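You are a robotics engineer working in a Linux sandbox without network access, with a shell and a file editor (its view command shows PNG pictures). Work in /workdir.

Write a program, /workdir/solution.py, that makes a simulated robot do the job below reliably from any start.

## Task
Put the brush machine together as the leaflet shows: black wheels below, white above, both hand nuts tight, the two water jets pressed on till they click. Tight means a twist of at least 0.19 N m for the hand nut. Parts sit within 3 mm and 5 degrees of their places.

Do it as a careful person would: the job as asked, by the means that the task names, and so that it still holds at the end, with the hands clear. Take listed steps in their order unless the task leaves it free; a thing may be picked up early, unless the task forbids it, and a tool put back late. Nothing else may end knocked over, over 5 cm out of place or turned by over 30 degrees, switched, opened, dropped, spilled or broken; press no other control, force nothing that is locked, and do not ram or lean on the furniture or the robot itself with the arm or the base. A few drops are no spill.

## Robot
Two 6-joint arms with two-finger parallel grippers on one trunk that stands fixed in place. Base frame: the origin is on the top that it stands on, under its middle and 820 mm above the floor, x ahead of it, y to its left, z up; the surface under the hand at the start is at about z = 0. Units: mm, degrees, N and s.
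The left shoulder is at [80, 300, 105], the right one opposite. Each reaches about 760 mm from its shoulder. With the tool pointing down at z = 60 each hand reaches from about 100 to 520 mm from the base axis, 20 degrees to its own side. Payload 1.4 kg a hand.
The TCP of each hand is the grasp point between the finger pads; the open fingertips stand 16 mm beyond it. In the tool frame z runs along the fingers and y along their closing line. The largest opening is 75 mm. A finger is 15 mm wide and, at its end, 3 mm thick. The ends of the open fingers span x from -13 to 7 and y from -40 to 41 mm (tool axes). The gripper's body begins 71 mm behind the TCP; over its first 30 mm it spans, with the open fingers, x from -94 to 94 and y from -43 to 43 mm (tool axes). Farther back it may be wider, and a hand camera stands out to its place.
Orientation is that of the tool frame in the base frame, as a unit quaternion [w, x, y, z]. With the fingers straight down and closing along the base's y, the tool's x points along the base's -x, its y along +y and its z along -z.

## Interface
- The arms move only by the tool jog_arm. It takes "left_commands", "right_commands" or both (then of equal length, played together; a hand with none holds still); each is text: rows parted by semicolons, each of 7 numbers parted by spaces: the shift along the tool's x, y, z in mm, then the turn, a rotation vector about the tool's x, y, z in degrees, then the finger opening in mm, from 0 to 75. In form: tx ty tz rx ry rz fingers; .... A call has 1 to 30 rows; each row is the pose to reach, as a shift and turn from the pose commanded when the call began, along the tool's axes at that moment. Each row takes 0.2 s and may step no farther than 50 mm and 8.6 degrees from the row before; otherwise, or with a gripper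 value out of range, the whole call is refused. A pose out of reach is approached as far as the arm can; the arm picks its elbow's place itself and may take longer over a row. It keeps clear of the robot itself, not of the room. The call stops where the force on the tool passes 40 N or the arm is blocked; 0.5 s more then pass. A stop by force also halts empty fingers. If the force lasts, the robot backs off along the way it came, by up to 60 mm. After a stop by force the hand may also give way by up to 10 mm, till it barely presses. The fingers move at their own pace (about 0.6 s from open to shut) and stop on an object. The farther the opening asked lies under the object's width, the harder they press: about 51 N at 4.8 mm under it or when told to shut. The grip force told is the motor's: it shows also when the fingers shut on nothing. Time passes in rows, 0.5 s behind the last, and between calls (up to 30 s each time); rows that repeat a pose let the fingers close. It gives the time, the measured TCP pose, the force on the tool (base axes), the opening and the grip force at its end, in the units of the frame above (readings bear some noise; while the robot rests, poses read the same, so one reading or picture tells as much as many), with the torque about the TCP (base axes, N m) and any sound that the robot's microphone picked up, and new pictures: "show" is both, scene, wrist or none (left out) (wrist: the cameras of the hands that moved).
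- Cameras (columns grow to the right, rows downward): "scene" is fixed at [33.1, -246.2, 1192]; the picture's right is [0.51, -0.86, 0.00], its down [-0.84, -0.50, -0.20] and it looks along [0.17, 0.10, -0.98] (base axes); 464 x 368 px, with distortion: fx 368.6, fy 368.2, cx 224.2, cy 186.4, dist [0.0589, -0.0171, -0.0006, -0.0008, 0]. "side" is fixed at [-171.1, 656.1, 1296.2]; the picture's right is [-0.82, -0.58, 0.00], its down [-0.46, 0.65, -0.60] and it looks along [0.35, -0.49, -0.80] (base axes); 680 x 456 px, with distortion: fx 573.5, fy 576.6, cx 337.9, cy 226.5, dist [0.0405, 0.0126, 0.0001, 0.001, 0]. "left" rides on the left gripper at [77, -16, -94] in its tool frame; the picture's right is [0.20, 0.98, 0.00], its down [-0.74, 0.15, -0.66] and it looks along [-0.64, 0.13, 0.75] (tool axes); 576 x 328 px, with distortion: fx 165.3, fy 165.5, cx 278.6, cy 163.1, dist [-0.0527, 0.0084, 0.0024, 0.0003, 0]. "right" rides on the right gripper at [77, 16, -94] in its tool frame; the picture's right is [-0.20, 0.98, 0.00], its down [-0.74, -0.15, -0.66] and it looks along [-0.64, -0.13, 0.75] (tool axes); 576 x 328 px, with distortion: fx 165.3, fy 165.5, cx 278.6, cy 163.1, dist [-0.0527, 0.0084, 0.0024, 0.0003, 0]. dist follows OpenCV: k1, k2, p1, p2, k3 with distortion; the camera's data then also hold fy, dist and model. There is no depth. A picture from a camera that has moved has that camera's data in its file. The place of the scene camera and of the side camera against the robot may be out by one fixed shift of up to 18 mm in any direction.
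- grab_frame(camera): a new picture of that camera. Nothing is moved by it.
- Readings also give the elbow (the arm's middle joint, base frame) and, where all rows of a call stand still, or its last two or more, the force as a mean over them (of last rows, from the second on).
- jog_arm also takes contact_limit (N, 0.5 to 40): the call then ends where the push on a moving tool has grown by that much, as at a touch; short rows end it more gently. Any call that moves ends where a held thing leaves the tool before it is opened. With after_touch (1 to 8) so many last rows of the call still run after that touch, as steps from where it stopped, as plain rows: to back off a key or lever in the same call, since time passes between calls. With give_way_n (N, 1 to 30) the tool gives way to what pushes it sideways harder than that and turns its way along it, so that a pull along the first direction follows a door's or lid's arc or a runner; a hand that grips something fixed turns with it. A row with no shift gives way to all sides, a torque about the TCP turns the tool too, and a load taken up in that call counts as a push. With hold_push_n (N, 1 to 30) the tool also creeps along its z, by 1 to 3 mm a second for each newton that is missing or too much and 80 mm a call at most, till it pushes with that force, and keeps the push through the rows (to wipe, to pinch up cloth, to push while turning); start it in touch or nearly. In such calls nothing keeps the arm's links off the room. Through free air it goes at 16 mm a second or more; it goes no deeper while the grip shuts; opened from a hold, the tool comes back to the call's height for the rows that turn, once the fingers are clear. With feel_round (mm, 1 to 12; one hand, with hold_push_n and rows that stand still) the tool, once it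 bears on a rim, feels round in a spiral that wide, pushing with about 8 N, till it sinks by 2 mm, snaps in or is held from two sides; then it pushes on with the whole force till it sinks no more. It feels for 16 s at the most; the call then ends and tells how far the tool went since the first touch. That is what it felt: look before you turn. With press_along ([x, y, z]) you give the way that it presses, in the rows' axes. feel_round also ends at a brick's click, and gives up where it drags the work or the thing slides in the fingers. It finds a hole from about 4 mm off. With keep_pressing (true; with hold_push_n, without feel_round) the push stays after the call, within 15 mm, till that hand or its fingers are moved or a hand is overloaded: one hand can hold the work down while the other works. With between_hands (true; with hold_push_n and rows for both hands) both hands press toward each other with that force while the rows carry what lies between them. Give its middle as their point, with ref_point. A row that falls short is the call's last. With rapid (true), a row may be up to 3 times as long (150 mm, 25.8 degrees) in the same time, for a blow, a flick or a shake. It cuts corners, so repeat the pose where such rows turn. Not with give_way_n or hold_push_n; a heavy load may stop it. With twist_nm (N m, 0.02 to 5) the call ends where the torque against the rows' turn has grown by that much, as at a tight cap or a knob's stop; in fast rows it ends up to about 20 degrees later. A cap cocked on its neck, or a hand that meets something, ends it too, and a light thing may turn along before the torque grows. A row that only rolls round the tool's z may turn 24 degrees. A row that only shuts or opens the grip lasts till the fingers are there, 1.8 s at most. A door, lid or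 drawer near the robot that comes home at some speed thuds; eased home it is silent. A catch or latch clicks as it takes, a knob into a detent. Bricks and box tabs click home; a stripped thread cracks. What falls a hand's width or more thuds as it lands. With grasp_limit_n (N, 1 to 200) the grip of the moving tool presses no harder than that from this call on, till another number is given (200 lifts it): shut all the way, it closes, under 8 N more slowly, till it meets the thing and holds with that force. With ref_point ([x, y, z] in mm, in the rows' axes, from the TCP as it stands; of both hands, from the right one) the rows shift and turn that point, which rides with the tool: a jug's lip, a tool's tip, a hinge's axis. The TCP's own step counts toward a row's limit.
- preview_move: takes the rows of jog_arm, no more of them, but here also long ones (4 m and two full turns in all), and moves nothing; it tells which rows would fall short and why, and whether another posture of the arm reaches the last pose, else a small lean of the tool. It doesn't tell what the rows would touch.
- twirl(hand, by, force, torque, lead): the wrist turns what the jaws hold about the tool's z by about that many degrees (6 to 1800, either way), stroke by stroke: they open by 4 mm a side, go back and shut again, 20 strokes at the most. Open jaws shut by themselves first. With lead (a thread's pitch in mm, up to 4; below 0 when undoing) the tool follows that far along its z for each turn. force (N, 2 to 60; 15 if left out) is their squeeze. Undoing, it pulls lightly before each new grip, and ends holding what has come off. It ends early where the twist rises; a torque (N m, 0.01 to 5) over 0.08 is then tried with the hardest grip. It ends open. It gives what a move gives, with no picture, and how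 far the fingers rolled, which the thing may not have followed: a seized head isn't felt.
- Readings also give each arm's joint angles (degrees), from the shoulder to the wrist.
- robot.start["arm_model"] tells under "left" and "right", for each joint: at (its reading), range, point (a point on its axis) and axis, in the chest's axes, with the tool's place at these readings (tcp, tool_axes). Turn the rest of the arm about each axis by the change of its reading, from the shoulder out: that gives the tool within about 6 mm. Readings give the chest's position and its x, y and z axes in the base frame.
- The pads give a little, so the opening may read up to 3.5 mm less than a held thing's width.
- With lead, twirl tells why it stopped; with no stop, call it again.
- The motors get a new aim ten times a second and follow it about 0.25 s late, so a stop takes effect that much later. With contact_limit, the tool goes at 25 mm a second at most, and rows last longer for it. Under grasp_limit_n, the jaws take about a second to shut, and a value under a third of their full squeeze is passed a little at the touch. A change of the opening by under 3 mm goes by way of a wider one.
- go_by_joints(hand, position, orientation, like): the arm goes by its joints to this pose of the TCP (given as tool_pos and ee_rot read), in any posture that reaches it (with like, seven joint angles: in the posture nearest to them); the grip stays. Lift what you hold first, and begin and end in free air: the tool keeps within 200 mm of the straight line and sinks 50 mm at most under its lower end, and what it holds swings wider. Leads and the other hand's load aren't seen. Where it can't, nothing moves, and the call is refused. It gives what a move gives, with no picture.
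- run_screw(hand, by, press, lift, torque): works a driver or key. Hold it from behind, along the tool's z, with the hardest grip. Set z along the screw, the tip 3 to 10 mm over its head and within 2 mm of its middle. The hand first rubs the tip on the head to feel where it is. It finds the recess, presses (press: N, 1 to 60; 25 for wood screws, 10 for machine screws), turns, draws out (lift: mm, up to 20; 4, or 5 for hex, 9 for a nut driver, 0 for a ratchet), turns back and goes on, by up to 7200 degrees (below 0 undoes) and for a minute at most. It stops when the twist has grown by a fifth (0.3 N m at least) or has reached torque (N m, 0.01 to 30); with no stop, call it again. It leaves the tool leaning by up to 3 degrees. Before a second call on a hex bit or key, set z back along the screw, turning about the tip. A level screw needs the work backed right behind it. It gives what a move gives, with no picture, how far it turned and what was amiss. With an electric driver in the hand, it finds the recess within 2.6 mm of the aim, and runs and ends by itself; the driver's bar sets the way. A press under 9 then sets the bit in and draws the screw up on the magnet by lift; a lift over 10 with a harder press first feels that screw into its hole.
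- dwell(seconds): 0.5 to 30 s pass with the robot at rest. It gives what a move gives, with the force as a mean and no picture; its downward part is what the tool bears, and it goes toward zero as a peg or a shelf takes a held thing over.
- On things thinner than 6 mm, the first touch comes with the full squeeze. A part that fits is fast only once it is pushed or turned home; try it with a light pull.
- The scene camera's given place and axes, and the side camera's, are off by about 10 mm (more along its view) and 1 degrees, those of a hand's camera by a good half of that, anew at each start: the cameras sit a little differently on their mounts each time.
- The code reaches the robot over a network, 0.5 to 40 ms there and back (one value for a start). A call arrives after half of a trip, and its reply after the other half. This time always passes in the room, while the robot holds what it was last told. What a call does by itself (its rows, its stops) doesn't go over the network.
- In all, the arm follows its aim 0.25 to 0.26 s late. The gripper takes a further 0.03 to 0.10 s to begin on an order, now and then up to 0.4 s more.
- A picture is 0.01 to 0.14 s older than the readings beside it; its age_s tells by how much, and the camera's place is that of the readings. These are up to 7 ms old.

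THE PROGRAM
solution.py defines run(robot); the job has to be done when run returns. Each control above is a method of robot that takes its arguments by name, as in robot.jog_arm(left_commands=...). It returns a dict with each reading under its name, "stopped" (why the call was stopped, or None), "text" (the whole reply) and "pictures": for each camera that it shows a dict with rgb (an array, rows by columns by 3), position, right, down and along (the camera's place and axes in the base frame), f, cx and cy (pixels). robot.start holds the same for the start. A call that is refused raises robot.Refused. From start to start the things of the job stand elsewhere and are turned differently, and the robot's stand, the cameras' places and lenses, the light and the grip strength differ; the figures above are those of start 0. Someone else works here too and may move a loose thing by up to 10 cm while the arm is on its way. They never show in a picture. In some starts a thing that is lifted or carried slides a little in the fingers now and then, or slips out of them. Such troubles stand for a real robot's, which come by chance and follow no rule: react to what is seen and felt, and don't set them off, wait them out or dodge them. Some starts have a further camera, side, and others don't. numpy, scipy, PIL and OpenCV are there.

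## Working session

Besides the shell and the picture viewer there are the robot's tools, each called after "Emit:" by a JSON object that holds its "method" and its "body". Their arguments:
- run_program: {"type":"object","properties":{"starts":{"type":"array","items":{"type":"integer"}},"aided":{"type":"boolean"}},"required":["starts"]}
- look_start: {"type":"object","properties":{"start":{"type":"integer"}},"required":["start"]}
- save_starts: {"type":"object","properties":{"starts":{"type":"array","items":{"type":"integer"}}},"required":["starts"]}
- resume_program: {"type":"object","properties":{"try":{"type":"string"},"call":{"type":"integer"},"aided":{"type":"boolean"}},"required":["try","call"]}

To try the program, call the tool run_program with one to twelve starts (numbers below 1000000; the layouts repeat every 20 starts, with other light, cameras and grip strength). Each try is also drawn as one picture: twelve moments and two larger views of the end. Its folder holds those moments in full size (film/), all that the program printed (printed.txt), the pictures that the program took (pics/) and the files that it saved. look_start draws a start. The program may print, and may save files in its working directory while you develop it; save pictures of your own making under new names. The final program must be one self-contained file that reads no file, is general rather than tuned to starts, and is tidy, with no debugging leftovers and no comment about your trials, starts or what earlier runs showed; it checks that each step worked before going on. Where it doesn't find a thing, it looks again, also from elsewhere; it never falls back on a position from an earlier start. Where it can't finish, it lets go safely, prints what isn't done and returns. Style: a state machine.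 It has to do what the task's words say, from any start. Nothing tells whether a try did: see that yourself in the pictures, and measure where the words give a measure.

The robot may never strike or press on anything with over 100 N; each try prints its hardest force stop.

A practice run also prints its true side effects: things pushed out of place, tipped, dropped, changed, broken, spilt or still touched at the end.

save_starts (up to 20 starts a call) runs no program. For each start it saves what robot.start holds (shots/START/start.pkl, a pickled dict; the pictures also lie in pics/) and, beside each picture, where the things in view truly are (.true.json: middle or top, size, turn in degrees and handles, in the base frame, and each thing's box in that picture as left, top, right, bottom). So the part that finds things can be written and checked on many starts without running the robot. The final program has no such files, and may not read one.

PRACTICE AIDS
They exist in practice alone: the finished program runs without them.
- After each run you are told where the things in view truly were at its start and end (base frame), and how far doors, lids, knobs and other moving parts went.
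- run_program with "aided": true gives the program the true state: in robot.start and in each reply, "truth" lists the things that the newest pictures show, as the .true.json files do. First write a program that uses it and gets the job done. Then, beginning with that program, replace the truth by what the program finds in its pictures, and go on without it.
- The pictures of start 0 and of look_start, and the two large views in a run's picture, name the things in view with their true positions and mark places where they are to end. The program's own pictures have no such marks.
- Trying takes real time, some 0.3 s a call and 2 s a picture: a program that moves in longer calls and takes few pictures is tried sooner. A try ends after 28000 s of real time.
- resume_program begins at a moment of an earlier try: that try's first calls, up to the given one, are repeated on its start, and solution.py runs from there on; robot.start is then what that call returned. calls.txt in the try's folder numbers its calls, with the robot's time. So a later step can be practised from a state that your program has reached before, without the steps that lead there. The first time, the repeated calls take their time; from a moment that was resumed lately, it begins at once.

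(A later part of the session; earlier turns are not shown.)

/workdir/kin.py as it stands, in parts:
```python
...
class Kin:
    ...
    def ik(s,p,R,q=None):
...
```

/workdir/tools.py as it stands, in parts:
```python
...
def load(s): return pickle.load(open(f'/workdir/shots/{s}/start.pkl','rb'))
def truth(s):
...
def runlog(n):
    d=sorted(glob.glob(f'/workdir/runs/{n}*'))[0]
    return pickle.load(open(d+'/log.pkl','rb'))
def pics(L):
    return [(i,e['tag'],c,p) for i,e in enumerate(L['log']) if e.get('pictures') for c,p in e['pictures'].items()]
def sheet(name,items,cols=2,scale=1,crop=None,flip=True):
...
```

```bash
cd /workdir; cat fit_fingers.py init_cams.py armerr2.py exp3.py; cat tmp/dims.txt 2>/dev/null
```

```text
from off import *
D0=dict(nx=3,tz=16,tz2=13.5,fx=-7,fz=16,ty=2,ky=5.5,kz=-9.5,kfx=-20,cy=23.5,cz=-50,bx=-60,bz=-50,iy=3,ky0=0.3)
SIG=dict(tz=.02,nx=3)
def finger(d,sg):
    f=lambda P:np.array(P,float)*[1,sg,1]
    t=(d['fz']-d['kz'])/(d['fz']-d['bz']); kx=d['fx']+(d['bx']-d['fx'])*t
    kink=[(d['nx'],d['ky0'],d['kz']),(d['nx'],d['ky'],d['kz']),(kx,0,d['kz']),(d['kfx'],d['ky']*.6,d['kz'])]
    tip=[(d['nx'],0,d['tz2']),(d['nx'],d['ty'],d['tz2']),(d['nx']-2.5,0,d['tz']),(d['nx']-2.5,d['ty']*.8,d['tz']),(d['fx'],0,d['fz']),(d['fx'],d['ty']*.8,d['fz'])]
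    root=[(d['nx'],d['iy'],d['cz']),(d['nx'],d['cy'],d['cz']),(d['bx'],0,d['bz']),(d['bx'],8,d['bz'])]
    return [Body(f(tip+kink),'dark',2),Body(f(kink+root),'dark')]
RAIL=[Body(block((-95,8),(-65,65),(-100,-47)))]
data=[]
for s in (1,4,10,14):
    L=pickle.load(open(f'runs/004_start{s}/log.pkl','rb'))
    for h in ('left','right'):
        V=[(View(p),L['log'][i]) for i,t,c,p in pics(L) if t[:2]=='f'+h[0]]
        data.append(dict(h=h,V=[(v,e[h+'_grip_width']) for v,e in V],M=inverse(reading(V[0][1],h))@V[0][0].stated,x=np.zeros(6)))
def poses(c,x,w): 
    C=inverse(nudged(c['M'],x)); return [C@pose((0,sg*w/2,0)) for sg in (1,-1)],C
d=dict(D0); keys=list(d)
for c in data:
    sh=[finger(d,1),finger(d,-1)]; G=grid(span(12,2),span(12,2),span(12,2)); tot=0
    for v,w in c['V'][:3]:
        P,C=poses(c,c['x'],w)
        for k in range(2):
            e=outline(v,sh[k],P[k],[(RAIL,C)],5); T=np.repeat(P[k][None],len(G),0); T[:,:3,3]-=G@C[:3,:3].T
            tot=tot+score_poses(v,e,T)[0]
    c['x'][:3]=G[tot.argmax()]
for reach in (4,3,3,2,2,1.5,1,1,1,1):
    n=len(keys); N=n+6*len(data); H=np.zeros((N,N)); g=np.zeros(N)
    sh=[finger(d,1),finger(d,-1)]; shv=[[finger({**d,k:d[k]+.01},sg) for sg in (1,-1)] for k in keys]; al=[]
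    for ci,c in enumerate(data):
        I=np.r_[:n,n+6*ci:n+6*ci+6]
        for v,w in c['V']:
            P,C=poses(c,c['x'],w); Pv=[poses(c,c['x']+.01*e,w)[0] for e in np.eye(6)]
            for k in range(2):
                m=Meas(v,sh[k],P[k],[(RAIL,C),(sh[1-k],P[1-k])],reach); r=m.res(sh[k],P[k])
                J=np.array([r-m.res(s[k],P[k]) for s in shv]+[r-m.res(sh[k],p[k]) for p in Pv]).T/.01
                W=m.w/(1+(r/(.7*reach))**2)**2/.5; H[np.ix_(I,I)]+=J.T@(J*W[:,None]); g[I]+=J.T@(W*r); al.append(r)
    sg=np.r_[[SIG.get(k,5) for k in keys],np.tile([3,3,3,.5,.5,.5],len(data))]
    x=np.r_[[d[k]-D0[k] for k in keys],np.concatenate([c['x'] for c in data])]
    st=np.linalg.solve(H+np.diag(sg**-2.),g-x/sg**2)
    for i,k in enumerate(keys): d[k]+=st[i]
    for ci,c in enumerate(data): c['x']+=st[n+6*ci:n+6*ci+6]
    print(reach,np.median(np.abs(np.concatenate(al))))
print({k:round(float(v),1) for k,v in d.items()})
for c in data: print(c['h'],c['x'])
print(np.mean([c['x'] for c in data],0))
it=[]
for c in data[2:4]:
    for v,w in c['V'][:3]:
        P,C=poses(c,c['x'],w); it.append(('',overlay(v,list(zip([finger(d,1),finger(d,-1)],P)),[(RAIL,C)],2,(140,120,420,260),.6,False)))
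sheet('a.png',it,3,1,flip=False)
from models import *
d=dict(D0); SH={k:f(d) for k,f in MAKE.items()}
out=[]
for s in (1,4,10,14):
    L=pickle.load(open(f'runs/004_start{s}/log.pkl','rb')); TH=truth(s); last={}
    for i,t,h,p in pics(L):
        if t[0]=='f': continue
        e=L['log'][i]; v=View(p); T=reading(e,h); M=nudged(inverse(T)@v.stated,np.array(MOUNT[s,h])); C=inverse(M); sc=hand(C,e[h+'_grip_width'])
        th=[x for x in TH if norm(np.array(x['centre'])-v.stated[:3,3])<(520 if x['name'][:2]=='br' else 400)]
        if len(th)<2 and t[:2]!='lb': continue
        W=[place(x,d) for x in th]; S=[SH[x['name']] for x in th]
        cam=lambda x:inverse(T@pose(x[:3],x[3:])@M)
        x0=last.get(h,np.zeros(6)); c0=cam(x0)
        E=[outline(v,a,c0@w,sc,6) for a,w in zip(S,W)]
        E=Outline(*(np.concatenate(c) for c in zip(*[q._replace(points=apply(w,q.points),outward=q.outward@w[:3,:3].T) for q,w in zip(E,W)])))
        if len(E.points)<30: continue
        best=x0.copy()
        for half,st,bl in ((6 if h not in last else 2,1,2.5),):
            G=grid([0],[0],[0],span(half,st),span(half,st),span(half,st))+best
            best=G[score_poses(v,E,np.array([cam(g) for g in G]),bl)[0].argmax()]
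        F=fit(v,S,lambda x:[cam(x)@w for w in W],spread(6,6,6,3,3,3),best,sc,(6,5,4,3,2,2,1.5,1))
        last[h]=F.values; print(s,t,F.values,'%.2f'%(F.support@F.counts/F.counts.sum()),int(F.counts.sum()),flush=True)
        out.append(dict(s=s,t=t,h=h,p=p,e=e,T=T,M=M,th=th,x=F.values))
pickle.dump(out,open('tmp/cams.pkl','wb'))
from models import *
from kin import Kin
from scipy.optimize import minimize
data=pickle.load(open('tmp/cams.pkl','rb'))
def feats(K,c):
    q=np.array(c['e'][c['h']+'_joint angles'])[[0,1,3,4,5,6]]; p,R,P,A=K.fk(q,True)
    J=np.vstack([np.radians(np.cross(A,p-P)).T,A.T]); Rt=c['T'][:3,:3]; J=np.vstack([Rt.T@J[:3],Rt.T@J[3:]])
    ms=[(1,1.4,(P[1]+P[2])/2),(2,1.0,(P[2]+P[3])/2),(3,.45,P[4]),(5,.7,P[5]+R[:,2]*45)]
    tau=np.array([sum(A[j]@np.cross((x-P[j])/1000,[0,0,-9.8*m]) for k,m,x in ms if k>=j) for j in range(6)])
    r=c['T'][:3,3]-K.pt[0]; B=np.zeros((6,6)); B[:3,:3]=Rt.T; B[3:,3:]=Rt.T; B[:3,3:]=Rt.T@np.radians(np.cross(np.eye(3),r)).T
    ln=np.zeros((6,3)); 
    for i,(a,b) in enumerate(((1,2),(2,3),(3,4))): ln[:3,i]=Rt.T@(P[b]-P[a])/norm(P[b]-P[a])
    qc,_=K.ik(*c['e']['cmd'][c['h']],q)
    return np.hstack([J,(J*tau)[:,1:5],np.eye(6),B,ln,J*np.tanh((q-qc)*3)])
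sets=[]
for s in (1,4,10,14):
    for h in ('right','left'):
        K=Kin(load(s),h); cs=[c for c in data if c['s']==s and c['h']==h and c['t'] not in('lb2',)]
        sets.append((np.vstack([feats(K,c) for c in cs]),np.concatenate([c['x'] for c in cs]),[c['cov'] for c in cs]))
from scipy.linalg import block_diag
names='j123 j45 j6 sag23 sag45 tcp_t tcp_r base_t base_r len dir123 dir456 n_t n_r k'.split()
def sg(p): return np.r_[[p[0]]*3,[p[1]]*2,p[2],[p[3]]*2,[p[4]]*2,[p[5]]*3,[p[6]]*3,[p[7]]*3,[p[8]]*3,[p[9]]*3,[p[10]]*3,[p[11]]*3]
def nll(l):
    p=np.exp(l); t=0
    for A,b,cv in sets:
        S=A@np.diag(sg(p)**2)@A.T+block_diag(*[c*p[14]+np.diag([p[12]]*3+[p[13]]*3)**2 for c in cv]); t+=np.linalg.slogdet(S)[1]+b@np.linalg.solve(S,b)
    return t
r=minimize(nll,np.log([1,1.5,4,.1,.5,2,.3,3,.5,1,.1,.1,.5,.15,3]),method='L-BFGS-B'); p=np.exp(r.x); print({n:round(float(x),2) for n,x in zip(names,p)})
for A,b,cv in sets:
    N=block_diag(*[c*p[14]+np.diag([p[12]]*3+[p[13]]*3)**2 for c in cv]); P=np.diag(sg(p)**2); x=P@A.T@np.linalg.solve(A@P@A.T+N,b); print(x[:6],x[6:10],x[10:16],'\n   ',x[16:22],x[22:25],x[25:],(b-A@x).reshape(-1,6).std(0))
def run(robot):
    D=Dev(robot)
    try:
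        def view(h,p,yaw,pitch,tag=None,roll=0,grip=None):
            R=tool(yaw,pitch,roll); q,m=D.K[h].ik(np.array(p,float),R,D.q(h))
            if m<0: print('unreachable',tag,p); return
            D.move(h,p,R,tag=tag or 'via',grip=grip,hold=2 if tag else 0,**(dict(show='wrist') if tag else {}))
        h='right'
        p=D.cmd[h][0]
        if p[0]>300: view(h,[410,-330,140],0,5)
        else: D.move(h,p+[0,0,30])
        view(h,[380,-420,230],0,35)
        for g in (75,45,20,0): view(h,[520,-420,330],0,65,'fr%d'%g,grip=g)
        view(h,[380,-420,230],0,35,'sv1',grip=75)
        view(h,[300,-460,150],-20,10,'sv2')
        view(h,[330,-480,90],-10,30,'sv3')
        view(h,[300,-470,75],-30,40,'sv4')
        view(h,[400,-400,130],0,25,'sv5')
        view(h,[330,-330,250],0,25,'b0')
        view(h,[353,-240,255],10,30,'b1')
        view(h,[353,-240,255],45,35,'b2')
        view(h,[353,-240,255],-25,35,'b3')
        view(h,[270,-166,250],10,20,'b4')
        view(h,[353,-92,255],35,35,'b5')
        view(h,[353,-92,255],0,35,'b6')
        view(h,[353,-92,255],70,40,'b7')
        view(h,[270,-166,250],20,25,'b8')
        view(h,[260,-166,160],10,25,'b9')
        view(h,[250,-166,130],10,45,'b10')
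        view(h,[240,-60,170],40,30,'b11')
        view(h,[300,60,130],55,30,'m1')
        view(h,[240,-60,170],40,30)
        view(h,[230,-300,170],0,20)
        h='left'
        view(h,[398,294,160],0,20)
        for g in (75,45,20,0): view(h,[520,200,350],0,65,'fl%d'%g,grip=g)
        view(h,[400,300,170],0,20,'lv1',grip=75)
        view(h,[300,320,140],0,5,'lv2')
        view(h,[455,335,90],0,25,'lv3')
        view(h,[340,300,90],0,35,'lv4')
        view(h,[275,280,75],0,35,'lv5')
        view(h,[300,240,100],30,30,'lv6')
        view(h,[330,80,150],-45,25,'lm1')
        view(h,[340,0,200],-70,35,'lb1')
        view(h,[320,-10,170],-60,45,'lb2')
    finally: D.dump()
```

View /workdir/start0/pics/000_side.png

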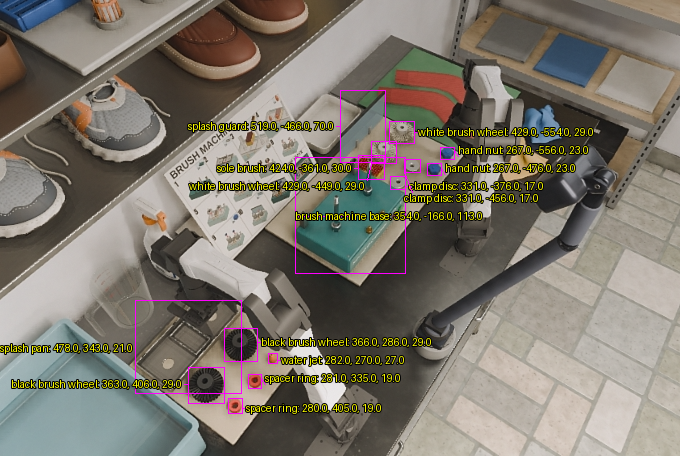

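View /workdir/start0/pics/000_scene.png

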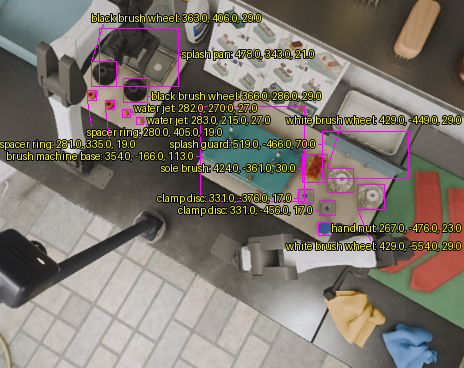

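```bash
cd /workdir; python3 -c "
import pickle
from tools import *
d=pickle.load(open('tmp/dims.pkl','rb')); print(d)
s=load(0); print(s.keys()); print(s['arm_model']['right']); print(s['text'] if 'text' in s else '')
for t in truth(0): print(t)
L=runlog('004_start1'); 
it=[(t,p['rgb']) for i,t,c,p in pics(L) if t in ('sv1','sv2','sv3','sv5','b0','b1','b4','b9','b10','lv1','lv2','lv3','lv4','lv5','lm1')]
sheet('a.png',it,3,1)
"
```

```text
{'bot': np.float64(14.858134531081074), 'top': np.float64(82.0304487541612), 'mx': np.float64(353.7426199891629), 'xf': np.float64(-86.55607764302435), 'xb': np.float64(86.93844448971798), 'hy': np.float64(139.7401135769332), 'rho': np.float64(7.053942141185879), 'sy': np.float64(75.05981783781478), 'col_r': np.float64(11.89334214295868), 'col_h': np.float64(18.357482431578855), 'sh_r': np.float64(5.81193707449127), 'step': np.float64(105.87101082468477), 'tip_r': np.float64(4.1950075527455715), 'nx': np.float64(-75.7457585933482), 'ny': np.float64(32.11747265476254), 'hex_r': np.float64(8.512798186289057), 'hex_h': np.float64(7.762863858625011), 'pin_r': np.float64(3.577326817843701), 'pin_h': np.float64(20.481534346549182), 'px0': np.float64(66.04332414572303), 'px1': np.float64(81.37011945792418), 'py0': np.float64(107.3212680881683), 'py1': np.float64(124.54893465915016), 'ph': np.float64(49.65819261875066), 'w_r': np.float64(37.85902586491585), 'w_z0': np.float64(1.6962328714523933), 'w_z1': np.float64(22.794443893744873), 'hub_r': np.float64(18.03863484752348), 'bore_r': np.float64(6.244531584912137), 'sp_r': np.float64(13.596590944048087), 'sp_bore': np.float64(7.849195050022619), 'd_r': np.float64(23.065253610000585), 'd_bore': np.float64(7.4487980622643075), 'j_r': np.float64(8.652553170195382), 'j_z': np.float64(18.69674539952958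), 'j_r2': np.float64(3.8888467609602997), 'j_r0': np.float64(8.187187953824559), 'n_R': np.float64(12.951516517512573), 'n_r': np.float64(6.466972645482853), 'n_z0': np.float64(8.640913634263526), 'n_z1': np.float64(22.440409430922458), 'n_core': np.float64(17.008055508460107), 's_x': np.float64(38.72247850302807), 's_y': np.float64(21.820042922446163), 's_h': np.float64(20.079593671830004), 'b_x': np.float64(36.65813033153457), 'b_y': np.float64(18.71677709129974), 'g_y': np.float64(119.85808372331235), 'g_z': np.float64(103.37589878485089), 'g_t': np.float64(1.0655587037656635), 'p_x': np.float64(54.6884166506395), 'p_y': np.float64(121.40967766769553), 'p_hole': np.float64(11.523615451373978), 'p_f': np.float64(2.3264795862677334), 'f_x': np.float64(43.90557713230692), 'f_y': np.float64(25.599256875407818), 'f_h': np.float64(13.269662181554976), 'p_in': np.float64(2.360315909575179)}
dict_keys(['stopped', 'text', 'clock', 'left_tool_pos', 'left_ee_rot', 'left_ft_force', 'left_wrist_torque', 'left_grip_width', 'left_finger_force', 'left_joint angles', 'left_elbow', 'right_tool_pos', 'right_ee_rot', 'right_ft_force', 'right_wrist_torque', 'right_grip_width', 'right_finger_force', 'right_joint angles', 'right_elbow', 'chest position', 'chest axes', 'pictures', 'arm_model'])
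{'at': [-55.93, 2.66, 0.0, 101.5, 76.67, 90.21, -55.34], 'range': [[-148.0, 173.0], [-88.0, 118.0], [0.0, 0.0], [2.0, 175.0], [-88.0, 88.0], [2.0, 178.0], [-118.0, 118.0]], 'point': [[60.0, -300.0, -40.9], [71.2, -316.6, 0.0], [71.2, -316.6, 0.0], [78.1, -326.7, 263.8], [219.4, -535.6, 262.0], [240.9, -567.5, 187.4], [218.4, -534.4, 152.7]], 'axis': [[0.0, 0.0, 1.0], [0.8284, 0.5602, 0.0], [0.0, 0.0, 0.0], [0.8284, 0.5602, 0.0], [0.8284, 0.5602, 0.0], [-0.5601, 0.8283, 0.0145], [-0.0111, 0.01, -0.9999]], 'slides': [False, False, False, False, False, False, False], 'tcp': [172.9, -532.7, 22.2], 'tool_axes': [[-0.9999, 0.0102, 0.0112], [0.0103, 0.9999, 0.0099], [-0.0111, 0.01, -0.9999]]}
clock: 0.0
left_tool_pos: [398.1, 294.5, 116.2]
left_ee_rot: [-0.001, -0.003, 1.0, -0.004]
left_ft_force: [0.0, 0.6, -0.5]
left_wrist_torque: [-0.03, -0.01, 0.0]
left_grip_width: 75.2
left_finger_force: 0.1
left_joint angles: [0.6, 24.8, 0.0, 76.3, 79.0, 89.5, 0.8]
left_elbow: [191.1, 298.5, 343.4]
right_tool_pos: [172.8, -532.5, 127.2]
right_ee_rot: [-0.005, 0.005, 1.0, 0.005]
right_ft_force: [0.7, 0.0, -1.0]
right_wrist_torque: [0.02, 0.03, -0.06]
right_grip_width: 74.9
right_finger_force: 0.1
right_joint angles: [-55.9, 2.7, 0.0, 101.5, 76.7, 90.2, -55.3]
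right_elbow: [78.4, -326.7, 370.2]
chest position: [-0.1, 0.0, 105.1]
chest axes: [[1.0, 0.0, 0.0], [0.0, 1.0, 0.0], [0.0, 0.0, 1.0]]
{'name': 'brush machine base', 'centre': [354.0, -166.0, 113.0], 'size': [280.0, 176.0, 201.0], 'yaw': -90.0, 'tilt': 0, 'foot_top_z': [12.0, 213.0], 'box': [200, 106, 304, 201]}
{'name': 'splash pan', 'centre': [478.0, 343.0, 21.0], 'size': [244.0, 112.0, 17.0], 'yaw': -89.0, 'tilt': 0, 'foot_top_z': [12.0, 29.0], 'box': [99, 28, 178, 86]}
{'name': 'sole brush', 'centre': [424.0, -361.0, 30.0], 'size': [44.0, 80.0, 36.0], 'yaw': -90.0, 'tilt': 0, 'foot_top_z': [12.0, 48.0], 'box': [302, 154, 327, 182]}
{'name': 'splash guard', 'centre': [519.0, -466.0, 70.0], 'size': [240.0, 6.0, 115.0], 'yaw': -90.0, 'tilt': 0, 'foot_top_z': [12.0, 127.0], 'box': [322, 131, 408, 178]}
{'name': 'black brush wheel', 'centre': [363.0, 406.0, 29.0], 'size': [76.0, 72.0, 34.0], 'yaw': -89.0, 'tilt': 0, 'foot_top_z': [12.0, 46.0], 'box': [91, 61, 116, 86]}
{'name': 'spacer ring', 'centre': [280.0, 405.0, 19.0], 'size': [28.0, 28.0, 14.0], 'yaw': -89.0, 'tilt': 0, 'foot_top_z': [12.0, 26.0], 'box': [87, 90, 96, 100]}
{'name': 'white brush wheel', 'centre': [429.0, -449.0, 29.0], 'size': [76.0, 72.0, 34.0], 'yaw': -90.0, 'tilt': 0, 'foot_top_z': [12.0, 46.0], 'box': [327, 168, 353, 192]}
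{'name': 'clamp disc', 'centre': [331.0, -376.0, 17.0], 'size': [46.0, 44.0, 9.0], 'yaw': -90.0, 'tilt': 0, 'foot_top_z': [12.0, 21.0], 'box': [298, 189, 313, 203]}
{'name': 'black brush wheel', 'centre': [366.0, 286.0, 29.0], 'size': [76.0, 72.0, 34.0], 'yaw': -89.0, 'tilt': 0, 'foot_top_z': [12.0, 46.0], 'box': [123, 78, 147, 102]}
{'name': 'spacer ring', 'centre': [281.0, 335.0, 19.0], 'size': [28.0, 28.0, 14.0], 'yaw': -89.0, 'tilt': 0, 'foot_top_z': [12.0, 26.0], 'box': [105, 100, 114, 109]}
{'name': 'white brush wheel', 'centre': [429.0, -554.0, 29.0], 'size': [76.0, 72.0, 34.0], 'yaw': -90.0, 'tilt': 0, 'foot_top_z': [12.0, 46.0], 'box': [357, 184, 384, 209]}
{'name': 'clamp disc', 'centre': [331.0, -456.0, 17.0], 'size': [46.0, 44.0, 9.0], 'yaw': -90.0, 'tilt': 0, 'foot_top_z': [12.0, 21.0], 'box': [319, 200, 335, 215]}
{'name': 'hand nut', 'centre': [267.0, -476.0, 23.0], 'size': [40.0, 35.0, 22.0], 'yaw': -90.0, 'tilt': 0, 'foot_top_z': [12.0, 34.0], 'box': [318, 222, 331, 235]}
{'name': 'water jet', 'centre': [282.0, 270.0, 27.0], 'size': [18.0, 18.0, 30.0], 'yaw': -89.0, 'tilt': 0, 'foot_top_z': [12.0, 42.0], 'box': [122, 109, 130, 117]}
{'name': 'hand nut', 'centre': [267.0, -556.0, 23.0], 'size': [40.0, 35.0, 22.0], 'yaw': -90.0, 'tilt': 0, 'foot_top_z': [12.0, 34.0]}
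{'name': 'water jet', 'centre': [283.0, 215.0, 27.0], 'size': [18.0, 18.0, 30.0], 'yaw': -89.0, 'tilt': 0, 'foot_top_z': [12.0, 42.0], 'box': [136, 117, 143, 124]}
```

View /workdir/tmp/a.png

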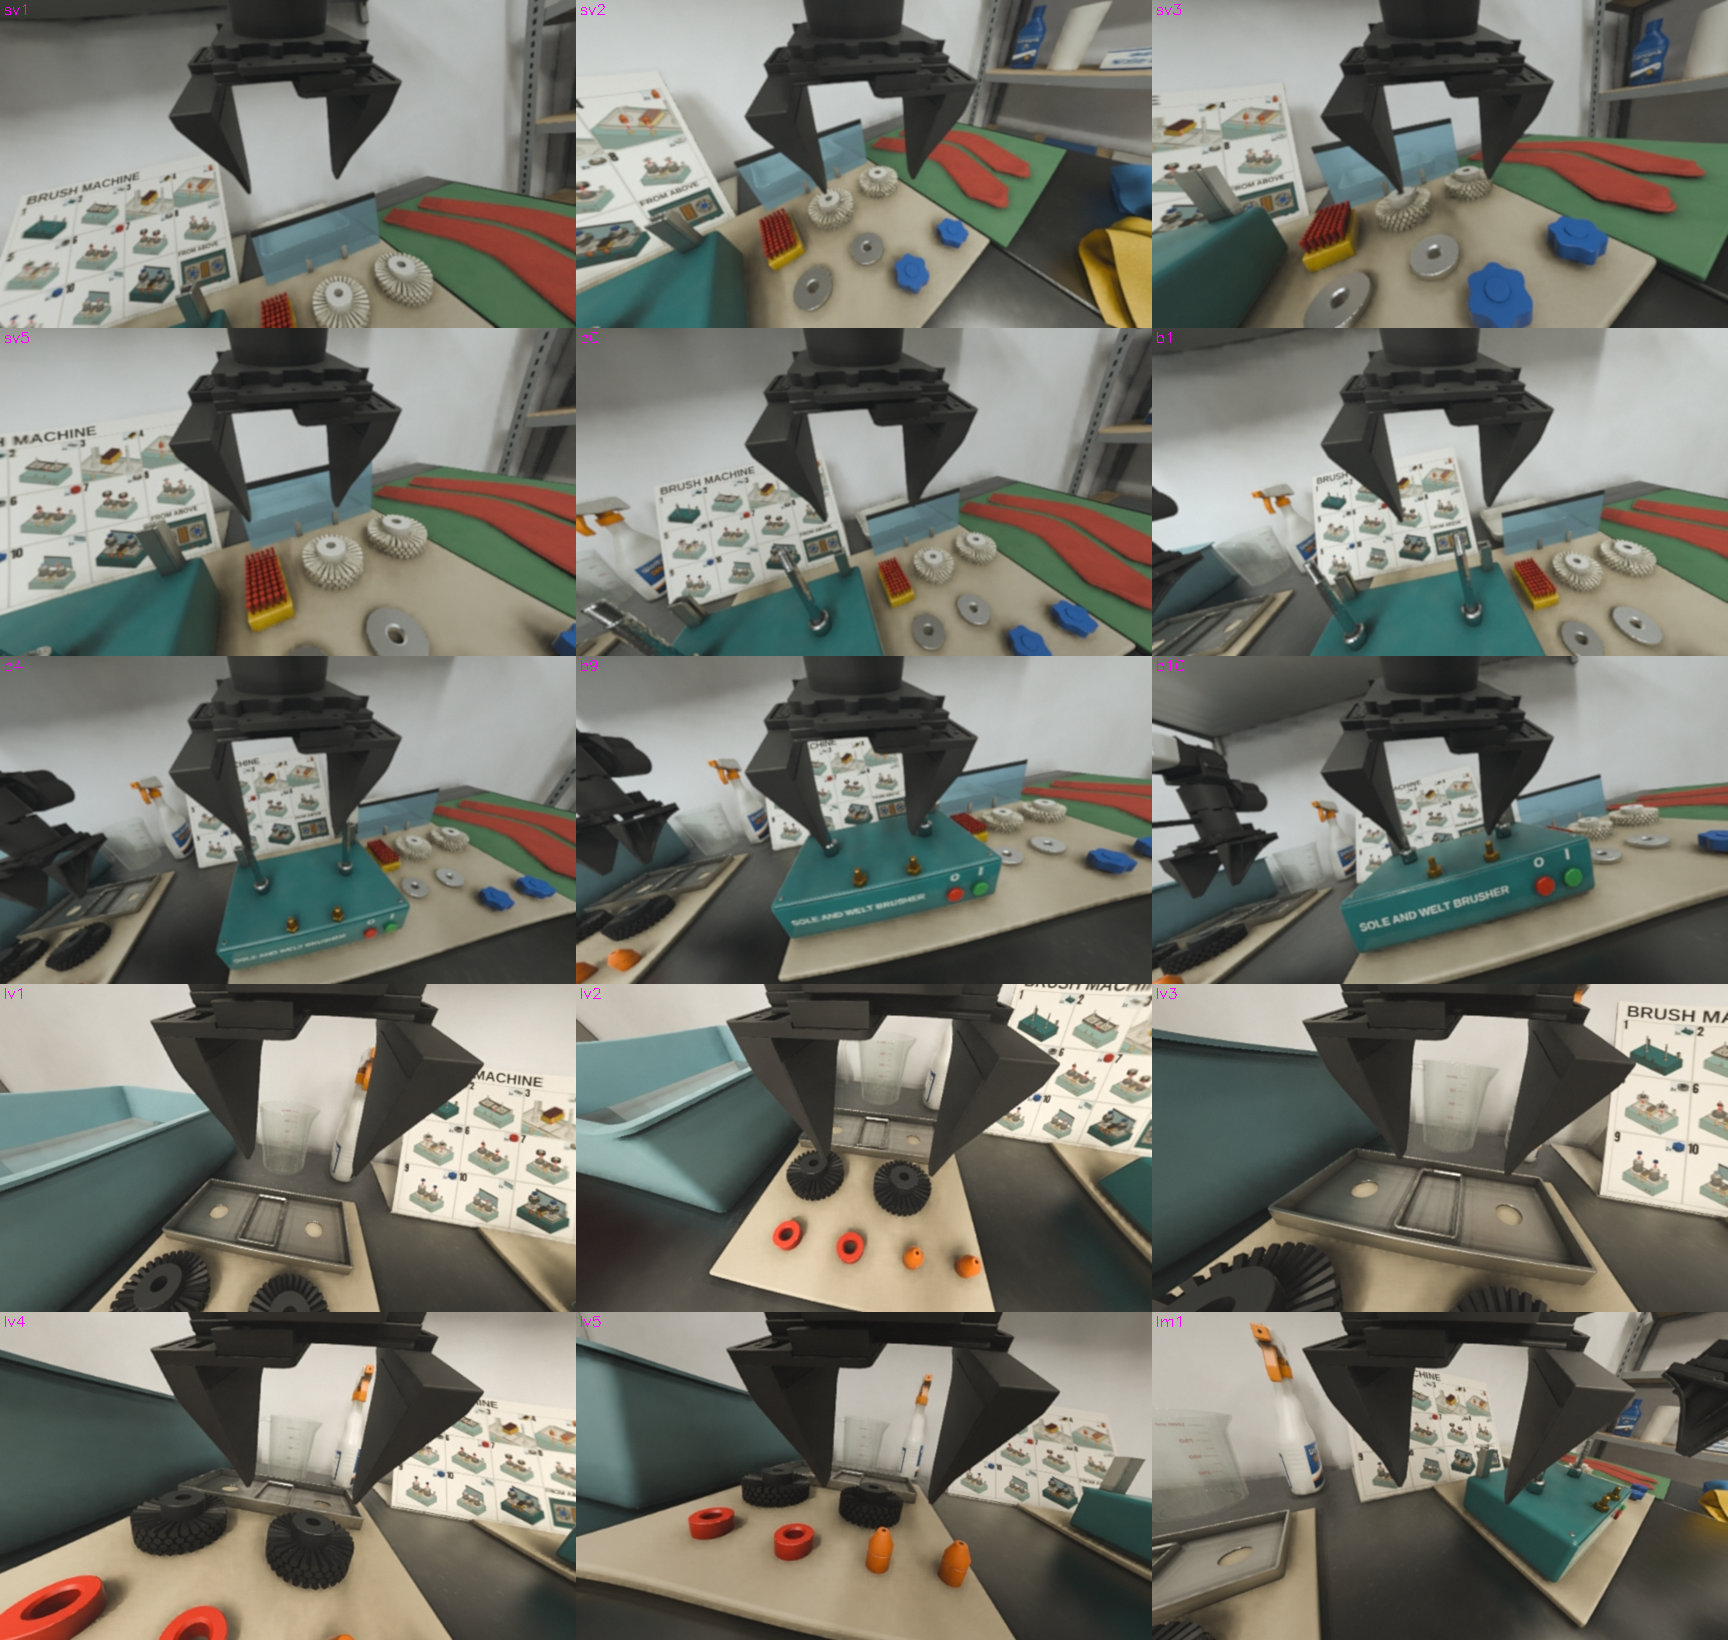

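```bash
cd /workdir; cat exp2.py; python3 -c "
from tools import *
from kin import *
np.set_printoptions(precision=2,suppress=True,linewidth=200)
L=runlog('003'); K=Kin(L['start'],'right')
for e in L['log'][:70]:
    q=np.array(e['right_joint angles'])[[0,1,3,4,5,6]]; qc,_=K.ik(*e['cmd']['right'],q)
    print(e['tag'][:6],'%.1f'%e['clock'],e['cmd']['right'][0].round(1),(np.array(e['right_tool_pos'])-e['cmd']['right'][0]).round(1),q,q-qc,np.array(e['right_ft_force']))
"
```

```text
def run(robot):
    D=Dev(robot)
    try:
        h='right'
        D.move(h,D.cmd[h][0]+[0,0,30])
        D.move(h,[250,-400,240],tool(0,30))
        p=np.array([350,-236,260.]); R=tool(10,30)
        D.move(h,p,R,hold=1)
        for s in (1,3,10):
            D.rec('dwell',robot.dwell(seconds=s)); print(D.err(h))
        K=D.K[h]; q0,_=K.ik(p,R,D.q(h))
        for j in range(6):
            for a in [.3,.6,.9,1.2,1.5,1.8,2.1,2.4,2.1,1.8,1.5,1.2,.9,.6,.3,0,-.3,-.6,-.9,0]:
                q=q0.copy(); q[j]+=a*(1 if j<3 else 1.5)
                D.move(h,*K.fk(q),tag='j%d'%j)
        for j in range(3):
            for a in [2,4,6,8,10,12,14,12,10,8,6,4,2,0,-2,-4,0]:
                D.move(h,p+np.eye(3)[j]*a,R,tag='c%d'%j)
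    finally: D.dump()
move 0.8 [ 172.8 -532.5  157.2] [ 1.8 -1.4 -3.5] [-55.8   2.7  95.4  82.   90.2 -55.3] [ 0.14 -0.23  1.   -1.47  0.05  0.06] [-2.1  1.3 -2.9]
move 2.4 [ 250. -400.  240.] [-6.2 -4.9 -0.6] [-35.4 -20.5  95.3  81.8  74.4 -33.8] [-0.83  0.91 -0.95  2.07  0.88 -2.98] [-0.5 -1.   1.6]
move 4.1 [ 350. -236.  260.] [-5.9 -1.1 -4.1] [12.5 -6.2 81.5 75.8 90.6  1.6] [-0.38 -0.66  1.19  0.54 -0.85 -0.9 ] [-3.7 -1.7 -4.2]
dwell 5.6 [ 350. -236.  260.] [-5.7 -1.6 -3.8] [12.5 -6.2 81.5 75.8 90.8  1.9] [-0.38 -0.66  1.19  0.54 -0.65 -0.6 ] [-1.6 -0.7 -2.8]
dwell 9.1 [ 350. -236.  260.] [-5.5 -1.5 -3.6] [12.5 -6.2 81.4 75.8 90.8  1.9] [-0.38 -0.66  1.09  0.54 -0.65 -0.6 ] [-1.2 -1.  -2.4]
dwell 19.6 [ 350. -236.  260.] [-5.  -1.4 -3. ] [12.6 -6.1 81.3 75.7 90.8  1.9] [-0.28 -0.56  0.99  0.44 -0.65 -0.6 ] [-2.  -1.2 -1.4]
j0 20.4 [ 349.7 -234.5  260. ] [-4.7 -2.7 -3. ] [12.6 -6.1 81.3 75.7 90.9  1.9] [-0.58 -0.56  0.99  0.44 -0.55 -0.6 ] [-1.7 -1.7 -3.9]
j0 21.1 [ 349.3 -233.   260. ] [-4.1 -1.5 -2.4] [13.1 -6.  81.1 75.7 90.9  1.9] [-0.38 -0.46  0.79  0.44 -0.55 -0.6 ] [-3.4 -2.  -5.4]
j0 21.8 [ 349.  -231.5  260. ] [-4.2 -1.8 -2.3] [13.4 -6.  81.1 75.7 90.9  2. ] [-0.38 -0.46  0.79  0.44 -0.55 -0.5 ] [-2.7 -2.  -4.8]
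j0 22.5 [ 348.6 -229.9  260. ] [-4.4 -1.4 -2.1] [13.9 -6.  81.  75.7 91.   2.1] [-0.18 -0.46  0.69  0.44 -0.45 -0.4 ] [-1.9 -1.1 -4.4]
j0 23.2 [ 348.2 -228.4  260. ] [-4.1 -1.7 -2.1] [14.1 -6.  81.  75.7 91.1  2.1] [-0.28 -0.46  0.69  0.44 -0.35 -0.4 ] [-2.6 -2.1 -4. ]
j0 24.0 [ 347.8 -226.9  260. ] [-4.1 -1.3 -2.1] [14.5 -6.  81.  75.7 91.1  2.2] [-0.18 -0.46  0.69  0.44 -0.35 -0.3 ] [-2.2 -1.4 -3.3]
j0 24.7 [ 347.5 -225.4  260. ] [-4.3 -0.9 -2. ] [14.9 -6.  81.  75.7 91.1  2.2] [-0.08 -0.46  0.69  0.44 -0.34 -0.3 ] [-3.  -1.5 -4. ]
j0 25.4 [ 347.1 -223.9  260. ] [-4.2 -1.2 -2. ] [15.2 -6.  81.  75.7 91.2  2.2] [-0.08 -0.46  0.69  0.44 -0.24 -0.3 ] [-1.8  0.  -2.8]
j0 26.1 [ 347.5 -225.4  260. ] [-4.5 -0.1 -2. ] [15.1 -6.  81.  75.7 91.2  2.2] [ 0.12 -0.46  0.69  0.44 -0.24 -0.3 ] [-2.2 -0.9 -3.2]
j0 27.0 [ 347.8 -226.9  260. ] [-4.4  0.4 -2.1] [14.9 -6.  81.  75.7 91.2  2.2] [ 0.22 -0.46  0.69  0.44 -0.25 -0.3 ] [-2.  -0.1 -2.5]
j0 27.7 [ 348.2 -228.4  260. ] [-4.7  1.7 -2. ] [14.9 -6.  81.  75.7 91.2  2.2] [ 0.52 -0.46  0.69  0.44 -0.25 -0.3 ] [-2.7 -0.9 -1.9]
j0 28.4 [ 348.6 -229.9  260. ] [-4.9  2.7 -2. ] [14.7 -6.  81.  75.7 91.2  2.2] [ 0.62 -0.46  0.69  0.44 -0.25 -0.3 ] [-1.7  0.8 -0.6]
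j0 29.1 [ 349.  -231.5  260. ] [-4.5  0.3 -1.8] [13.9 -6.  81.  75.7 91.1  2.2] [ 0.12 -0.46  0.69  0.44 -0.34 -0.3 ] [-3.1  0.1 -3.3]
j0 29.9 [ 349.3 -233.   260. ] [-4.6  1.1 -1.8] [13.8 -6.  81.  75.7 91.2  2.2] [ 0.32 -0.46  0.69  0.44 -0.25 -0.3 ] [-2.5  0.6 -1.7]
j0 30.6 [ 349.7 -234.5  260. ] [-4.7  2.  -1.8] [13.7 -6.  80.9 75.7 91.2  2.2] [ 0.52 -0.46  0.59  0.44 -0.25 -0.3 ] [-2.4  0.8 -2.5]
j0 31.3 [ 350. -236.  260.] [-4.2  0.8 -1.8] [13.1 -6.  80.9 75.7 91.1  2.2] [ 0.22 -0.46  0.59  0.44 -0.35 -0.3 ] [-3.9 -0.3 -5. ]
j0 32.0 [ 350.3 -237.5  260. ] [-4.4  2.  -1.7] [13.  -6.  80.9 75.7 91.2  2.2] [ 0.42 -0.46  0.59  0.44 -0.25 -0.3 ] [-1.9 -0.5 -1.9]
j0 32.9 [ 350.7 -239.   260. ] [-4.7  2.5 -1.7] [12.9 -6.  80.9 75.7 91.2  2.2] [ 0.62 -0.46  0.59  0.44 -0.25 -0.3 ] [-3.3  1.3 -1.4]
j0 33.6 [ 351.  -240.6  260. ] [-4.2  0.6 -1.6] [12.2 -6.  80.9 75.7 91.1  2.2] [ 0.22 -0.46  0.59  0.44 -0.35 -0.3 ] [-3.6  0.5 -4.6]
j0 34.3 [ 350. -236.  260.] [-3.7 -1.6 -1.5] [12.6 -6.  80.9 75.7 91.2  2.2] [-0.28 -0.46  0.59  0.44 -0.25 -0.3 ] [-2.  -1.6 -2.2]
j1 35.1 [ 350.8 -235.8  258.5] [-4.4 -1.7 -0.1] [12.6 -6.  80.9 75.7 91.2  2.2] [-0.28 -0.76  0.59  0.44 -0.25 -0.3 ] [-1.7 -0.8 -1.3]
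j1 35.8 [ 351.6 -235.6  257.1] [-4.3 -2.1 -0.3] [12.6 -5.6 80.9 75.7 91.2  2.2] [-0.28 -0.66  0.59  0.44 -0.25 -0.3 ] [-2.8 -1.3 -3.1]
j1 36.5 [ 352.3 -235.5  255.6] [-3.7 -1.6 -0.8] [12.6 -5.2 80.9 75.7 91.2  2.2] [-0.28 -0.56  0.59  0.44 -0.25 -0.3 ] [-2.3 -0.8 -3.4]
j1 37.2 [ 353.1 -235.3  254.2] [-3.9 -1.6 -1.1] [12.6 -4.9 80.9 75.7 91.2  2.2] [-0.28 -0.56  0.59  0.44 -0.25 -0.3 ] [-5.   0.4 -5.5]
j1 38.0 [ 353.9 -235.1  252.7] [-3.8 -1.7 -1. ] [12.6 -4.5 80.8 75.7 91.2  2.2] [-0.28 -0.46  0.49  0.44 -0.25 -0.3 ] [-3.4 -1.2 -3. ]
j1 38.7 [ 354.6 -234.9  251.2] [-3.4 -1.3 -1.4] [12.7 -4.1 80.8 75.7 91.2  2.2] [-0.18 -0.36  0.49  0.44 -0.24 -0.3 ] [-3.4 -1.  -3.5]
j1 39.4 [ 355.4 -234.8  249.7] [-4.  -1.4 -0.1] [12.6 -4.1 80.8 75.7 91.2  2.2] [-0.28 -0.66  0.49  0.44 -0.25 -0.3 ] [-1.3 -1.7 -1.6]
j1 40.1 [ 356.1 -234.6  248.3] [-4.1 -1.5  0. ] [12.6 -3.8 80.8 75.7 91.2  2.2] [-0.28 -0.66  0.49  0.44 -0.25 -0.3 ] [-2.7 -1.9 -3. ]
j1 40.9 [ 355.4 -234.8  249.7] [-3.1 -1.6 -2.3] [12.6 -3.6 80.8 75.7 91.2  2.2] [-0.28 -0.16  0.49  0.44 -0.25 -0.3 ] [-4.  -1.  -4.9]
j1 41.6 [ 354.6 -234.9  251.2] [-2.3 -1.5 -3.6] [12.6 -3.7 80.8 75.7 91.2  2.2] [-0.28  0.04  0.49  0.44 -0.25 -0.3 ] [-0.3 -0.1 -0.9]
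j1 42.3 [ 353.9 -235.1  252.7] [-1.5 -1.3 -5. ] [12.6 -3.7 80.8 75.7 91.2  2.2] [-0.28  0.34  0.49  0.44 -0.25 -0.3 ] [-1.1 -0.4 -2.7]
j1 43.0 [ 353.1 -235.3  254.2] [-0.7 -1.5 -6.3] [12.5 -3.7 80.8 75.7 91.2  2.2] [-0.38  0.64  0.49  0.44 -0.25 -0.3 ] [0.3 0.1 0.3]
j1 43.7 [ 352.3 -235.5  255.6] [ 0.1 -1.  -7.4] [12.6 -3.7 80.7 75.7 91.2  2.2] [-0.28  0.94  0.39  0.44 -0.25 -0.3 ] [-1.  -0.9 -3.1]
j1 44.5 [ 351.6 -235.6  257.1] [ 0.7 -0.6 -8.7] [12.6 -3.7 80.7 75.7 91.1  2.2] [-0.28  1.24  0.39  0.44 -0.35 -0.3 ] [ 1.5 -0.7 -2.2]
j1 45.2 [ 350.8 -235.8  258.5] [ 1.3 -0.4 -9.5] [12.6 -3.8 80.7 75.7 91.1  2.2] [-0.28  1.44  0.39  0.44 -0.35 -0.3 ] [ 0.1  0.1 -2.3]
j1 45.9 [ 350. -236.  260.] [ 1.7 -0.2 -9.7] [12.7 -4.1 80.7 75.7 91.2  2.2] [-0.18  1.44  0.39  0.44 -0.25 -0.3 ] [ 0.5 -1.4 -2.5]
j1 46.6 [ 349.2 -236.2  261.4] [ 0.3 -0.5 -6.7] [12.7 -5.  80.7 75.7 91.2  2.2] [-0.18  0.84  0.39  0.44 -0.25 -0.3 ] [ 2.1 -0.7  0.4]
j1 47.4 [ 348.4 -236.4  262.9] [ 1.  -0.3 -8. ] [12.7 -5.  80.7 75.7 91.2  2.2] [-0.18  1.14  0.39  0.44 -0.25 -0.3 ] [ 1.5 -1.  -1.2]
j1 48.1 [ 347.6 -236.6  264.3] [ 1.2 -0.1 -8.8] [12.7 -5.2 80.6 75.7 91.2  2.2] [-0.18  1.24  0.29  0.44 -0.25 -0.3 ] [ 1.  -1.6 -2.6]
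j1 48.8 [ 350. -236.  260.] [-1.1 -0.7 -4.6] [12.7 -5.1 80.6 75.7 91.2  2.2] [-0.18  0.44  0.29  0.44 -0.25 -0.3 ] [ 0.3 -0.9 -1.4]
j2 49.5 [ 349.4 -236.1  258.4] [-0.5 -0.6 -3. ] [12.7 -5.2 80.7 75.7 91.2  2.2] [-0.18  0.34  0.09  0.44 -0.25 -0.3 ] [1.6 0.7 1.9]
j2 50.3 [ 348.9 -236.3  256.8] [ 0.  -0.4 -1.5] [12.7 -5.1 80.7 75.7 91.2  2.2] [-0.18  0.44 -0.21  0.44 -0.24 -0.3 ] [ 1.2 -0.8  1.6]
j2 51.0 [ 348.3 -236.4  255.3] [ 0.7 -0.7  0. ] [12.6 -5.2 80.7 75.7 91.1  2.2] [-0.28  0.34 -0.51  0.44 -0.34 -0.3 ] [3.4 0.5 2.5]
j2 51.7 [ 347.7 -236.5  253.7] [ 0.8 -0.5  1. ] [12.7 -5.2 80.9 75.7 91.2  2.2] [-0.18  0.34 -0.61  0.44 -0.24 -0.3 ] [3.5 0.3 3.9]
j2 52.4 [ 347.1 -236.7  252.1] [ 0.7 -0.9  0.1] [12.6 -5.2 81.3 75.7 91.2  2.2] [-0.28  0.34 -0.51  0.44 -0.24 -0.3 ] [ 3.6 -0.1  4. ]
j2 53.2 [ 346.5 -236.8  250.5] [ 1.  -0.6  0.9] [12.6 -5.2 81.4 75.7 91.2  2.2] [-0.28  0.34 -0.71  0.44 -0.24 -0.3 ] [3.3 0.  4. ]
j2 53.9 [ 345.9 -236.9  249. ] [-0.1 -0.6 -1. ] [12.7 -5.2 82.2 75.7 91.2  2.2] [-0.18  0.34 -0.21  0.44 -0.24 -0.3 ] [3.  0.1 3.7]
j2 54.6 [ 345.3 -237.1  247.4] [ 0.2 -0.4 -0.2] [12.7 -5.2 82.3 75.7 91.2  2.2] [-0.18  0.34 -0.41  0.44 -0.24 -0.3 ] [ 2.8 -0.3  2. ]
j2 55.3 [ 345.9 -236.9  249. ] [-0.4 -0.6 -1.8] [12.7 -5.2 82.3 75.7 91.2  2.2] [-0.18  0.34 -0.11  0.43 -0.24 -0.3 ] [ 1.9 -0.6  1.4]
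j2 56.1 [ 346.5 -236.8  250.5] [-0.9 -0.8 -3.3] [12.7 -5.2 82.3 75.7 91.2  2.2] [-0.18  0.34  0.19  0.44 -0.25 -0.3 ] [ 0.3 -0.3  0.2]
j2 56.8 [ 347.1 -236.7  252.1] [-1.5 -0.9 -4.9] [12.7 -5.2 82.3 75.7 91.2  2.2] [-0.18  0.34  0.49  0.44 -0.25 -0.3 ] [-2.6 -0.6 -3. ]
j2 57.5 [ 347.7 -236.5  253.7] [-2.  -1.3 -6.3] [12.6 -5.2 82.3 75.7 91.2  2.2] [-0.28  0.34  0.79  0.44 -0.25 -0.3 ] [-1.4 -0.7 -2.3]
j2 58.2 [ 348.3 -236.4  255.3] [-1.9 -1.1 -6.2] [12.7 -5.2 81.9 75.7 91.2  2.2] [-0.18  0.34  0.69  0.44 -0.25 -0.3 ] [-1.6 -0.5 -5.3]
j2 59.0 [ 348.9 -236.3  256.8] [-2.  -0.7 -6.5] [12.7 -5.2 81.7 75.7 91.2  2.2] [-0.18  0.34  0.79  0.44 -0.25 -0.3 ] [-1.5 -1.4 -3.6]
j2 59.8 [ 349.4 -236.1  258.4] [-1.9 -1.  -6.4] [12.7 -5.2 81.3 75.7 91.2  2.2] [-0.18  0.34  0.69  0.44 -0.25 -0.3 ] [-1.1 -0.1 -3.5]
j2 60.6 [ 350. -236.  260.] [-1.5 -0.9 -5.3] [12.7 -5.2 80.9 75.7 91.2  2.2] [-0.18  0.34  0.59  0.44 -0.25 -0.3 ] [-1.8 -1.  -3.9]
j2 61.3 [ 350.5 -235.9  261.6] [-1.9 -1.1 -6.8] [12.7 -5.2 80.8 75.7 91.2  2.2] [-0.18  0.34  0.79  0.44 -0.25 -0.3 ] [-2.3 -0.9 -3.7]
j2 62.1 [ 351.1 -235.8  263.2] [-1.6 -0.8 -5.8] [12.7 -5.1 80.4 75.7 91.2  2.2] [-0.18  0.44  0.69  0.44 -0.25 -0.3 ] [-1.4 -0.2 -4.7]
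j2 62.8 [ 351.6 -235.6  264.8] [-2.1 -1.3 -7.3] [12.6 -5.2 80.3 75.7 91.2  2.2] [-0.28  0.34  0.89  0.44 -0.25 -0.3 ] [-2.1 -0.9 -3.2]
j2 63.5 [ 350. -236.  260.] [-0.6 -0.6 -2.5] [12.7 -5.2 80.4 75.6 91.2  2.2] [-0.18  0.34  0.09  0.34 -0.25 -0.3 ] [ 2.6 -0.2  3. ]
j3 64.2 [ 348.2 -236.4  259.4] [ 1.3 -0.2 -1.9] [12.7 -5.2 80.4 75.7 91.2  2.2] [-0.18  0.34  0.09 -0.01 -0.24 -0.3 ] [-0.4 -1.1 -1.3]
j3 65.0 [ 346.5 -236.8  258.7] [ 2.9  0.1 -1.2] [12.7 -5.2 80.4 75.7 91.2  2.2] [-0.18  0.34  0.09 -0.46 -0.24 -0.3 ] [2.4 0.8 1.3]
j3 65.7 [ 344.7 -237.2  258.1] [ 4.3  0.5 -0.7] [12.7 -5.2 80.3 75.8 91.2  2.2] [-0.18  0.34 -0.01 -0.81 -0.25 -0.3 ] [ 0.1 -0.7 -0.8]
j3 66.4 [ 342.9 -237.6  257.5] [ 4.2  0.5 -0.9] [12.8 -5.2 80.3 76.3 91.3  2.2] [-0.08  0.34 -0.01 -0.76 -0.15 -0.3 ] [ 0.4 -1.3 -0.6]
```

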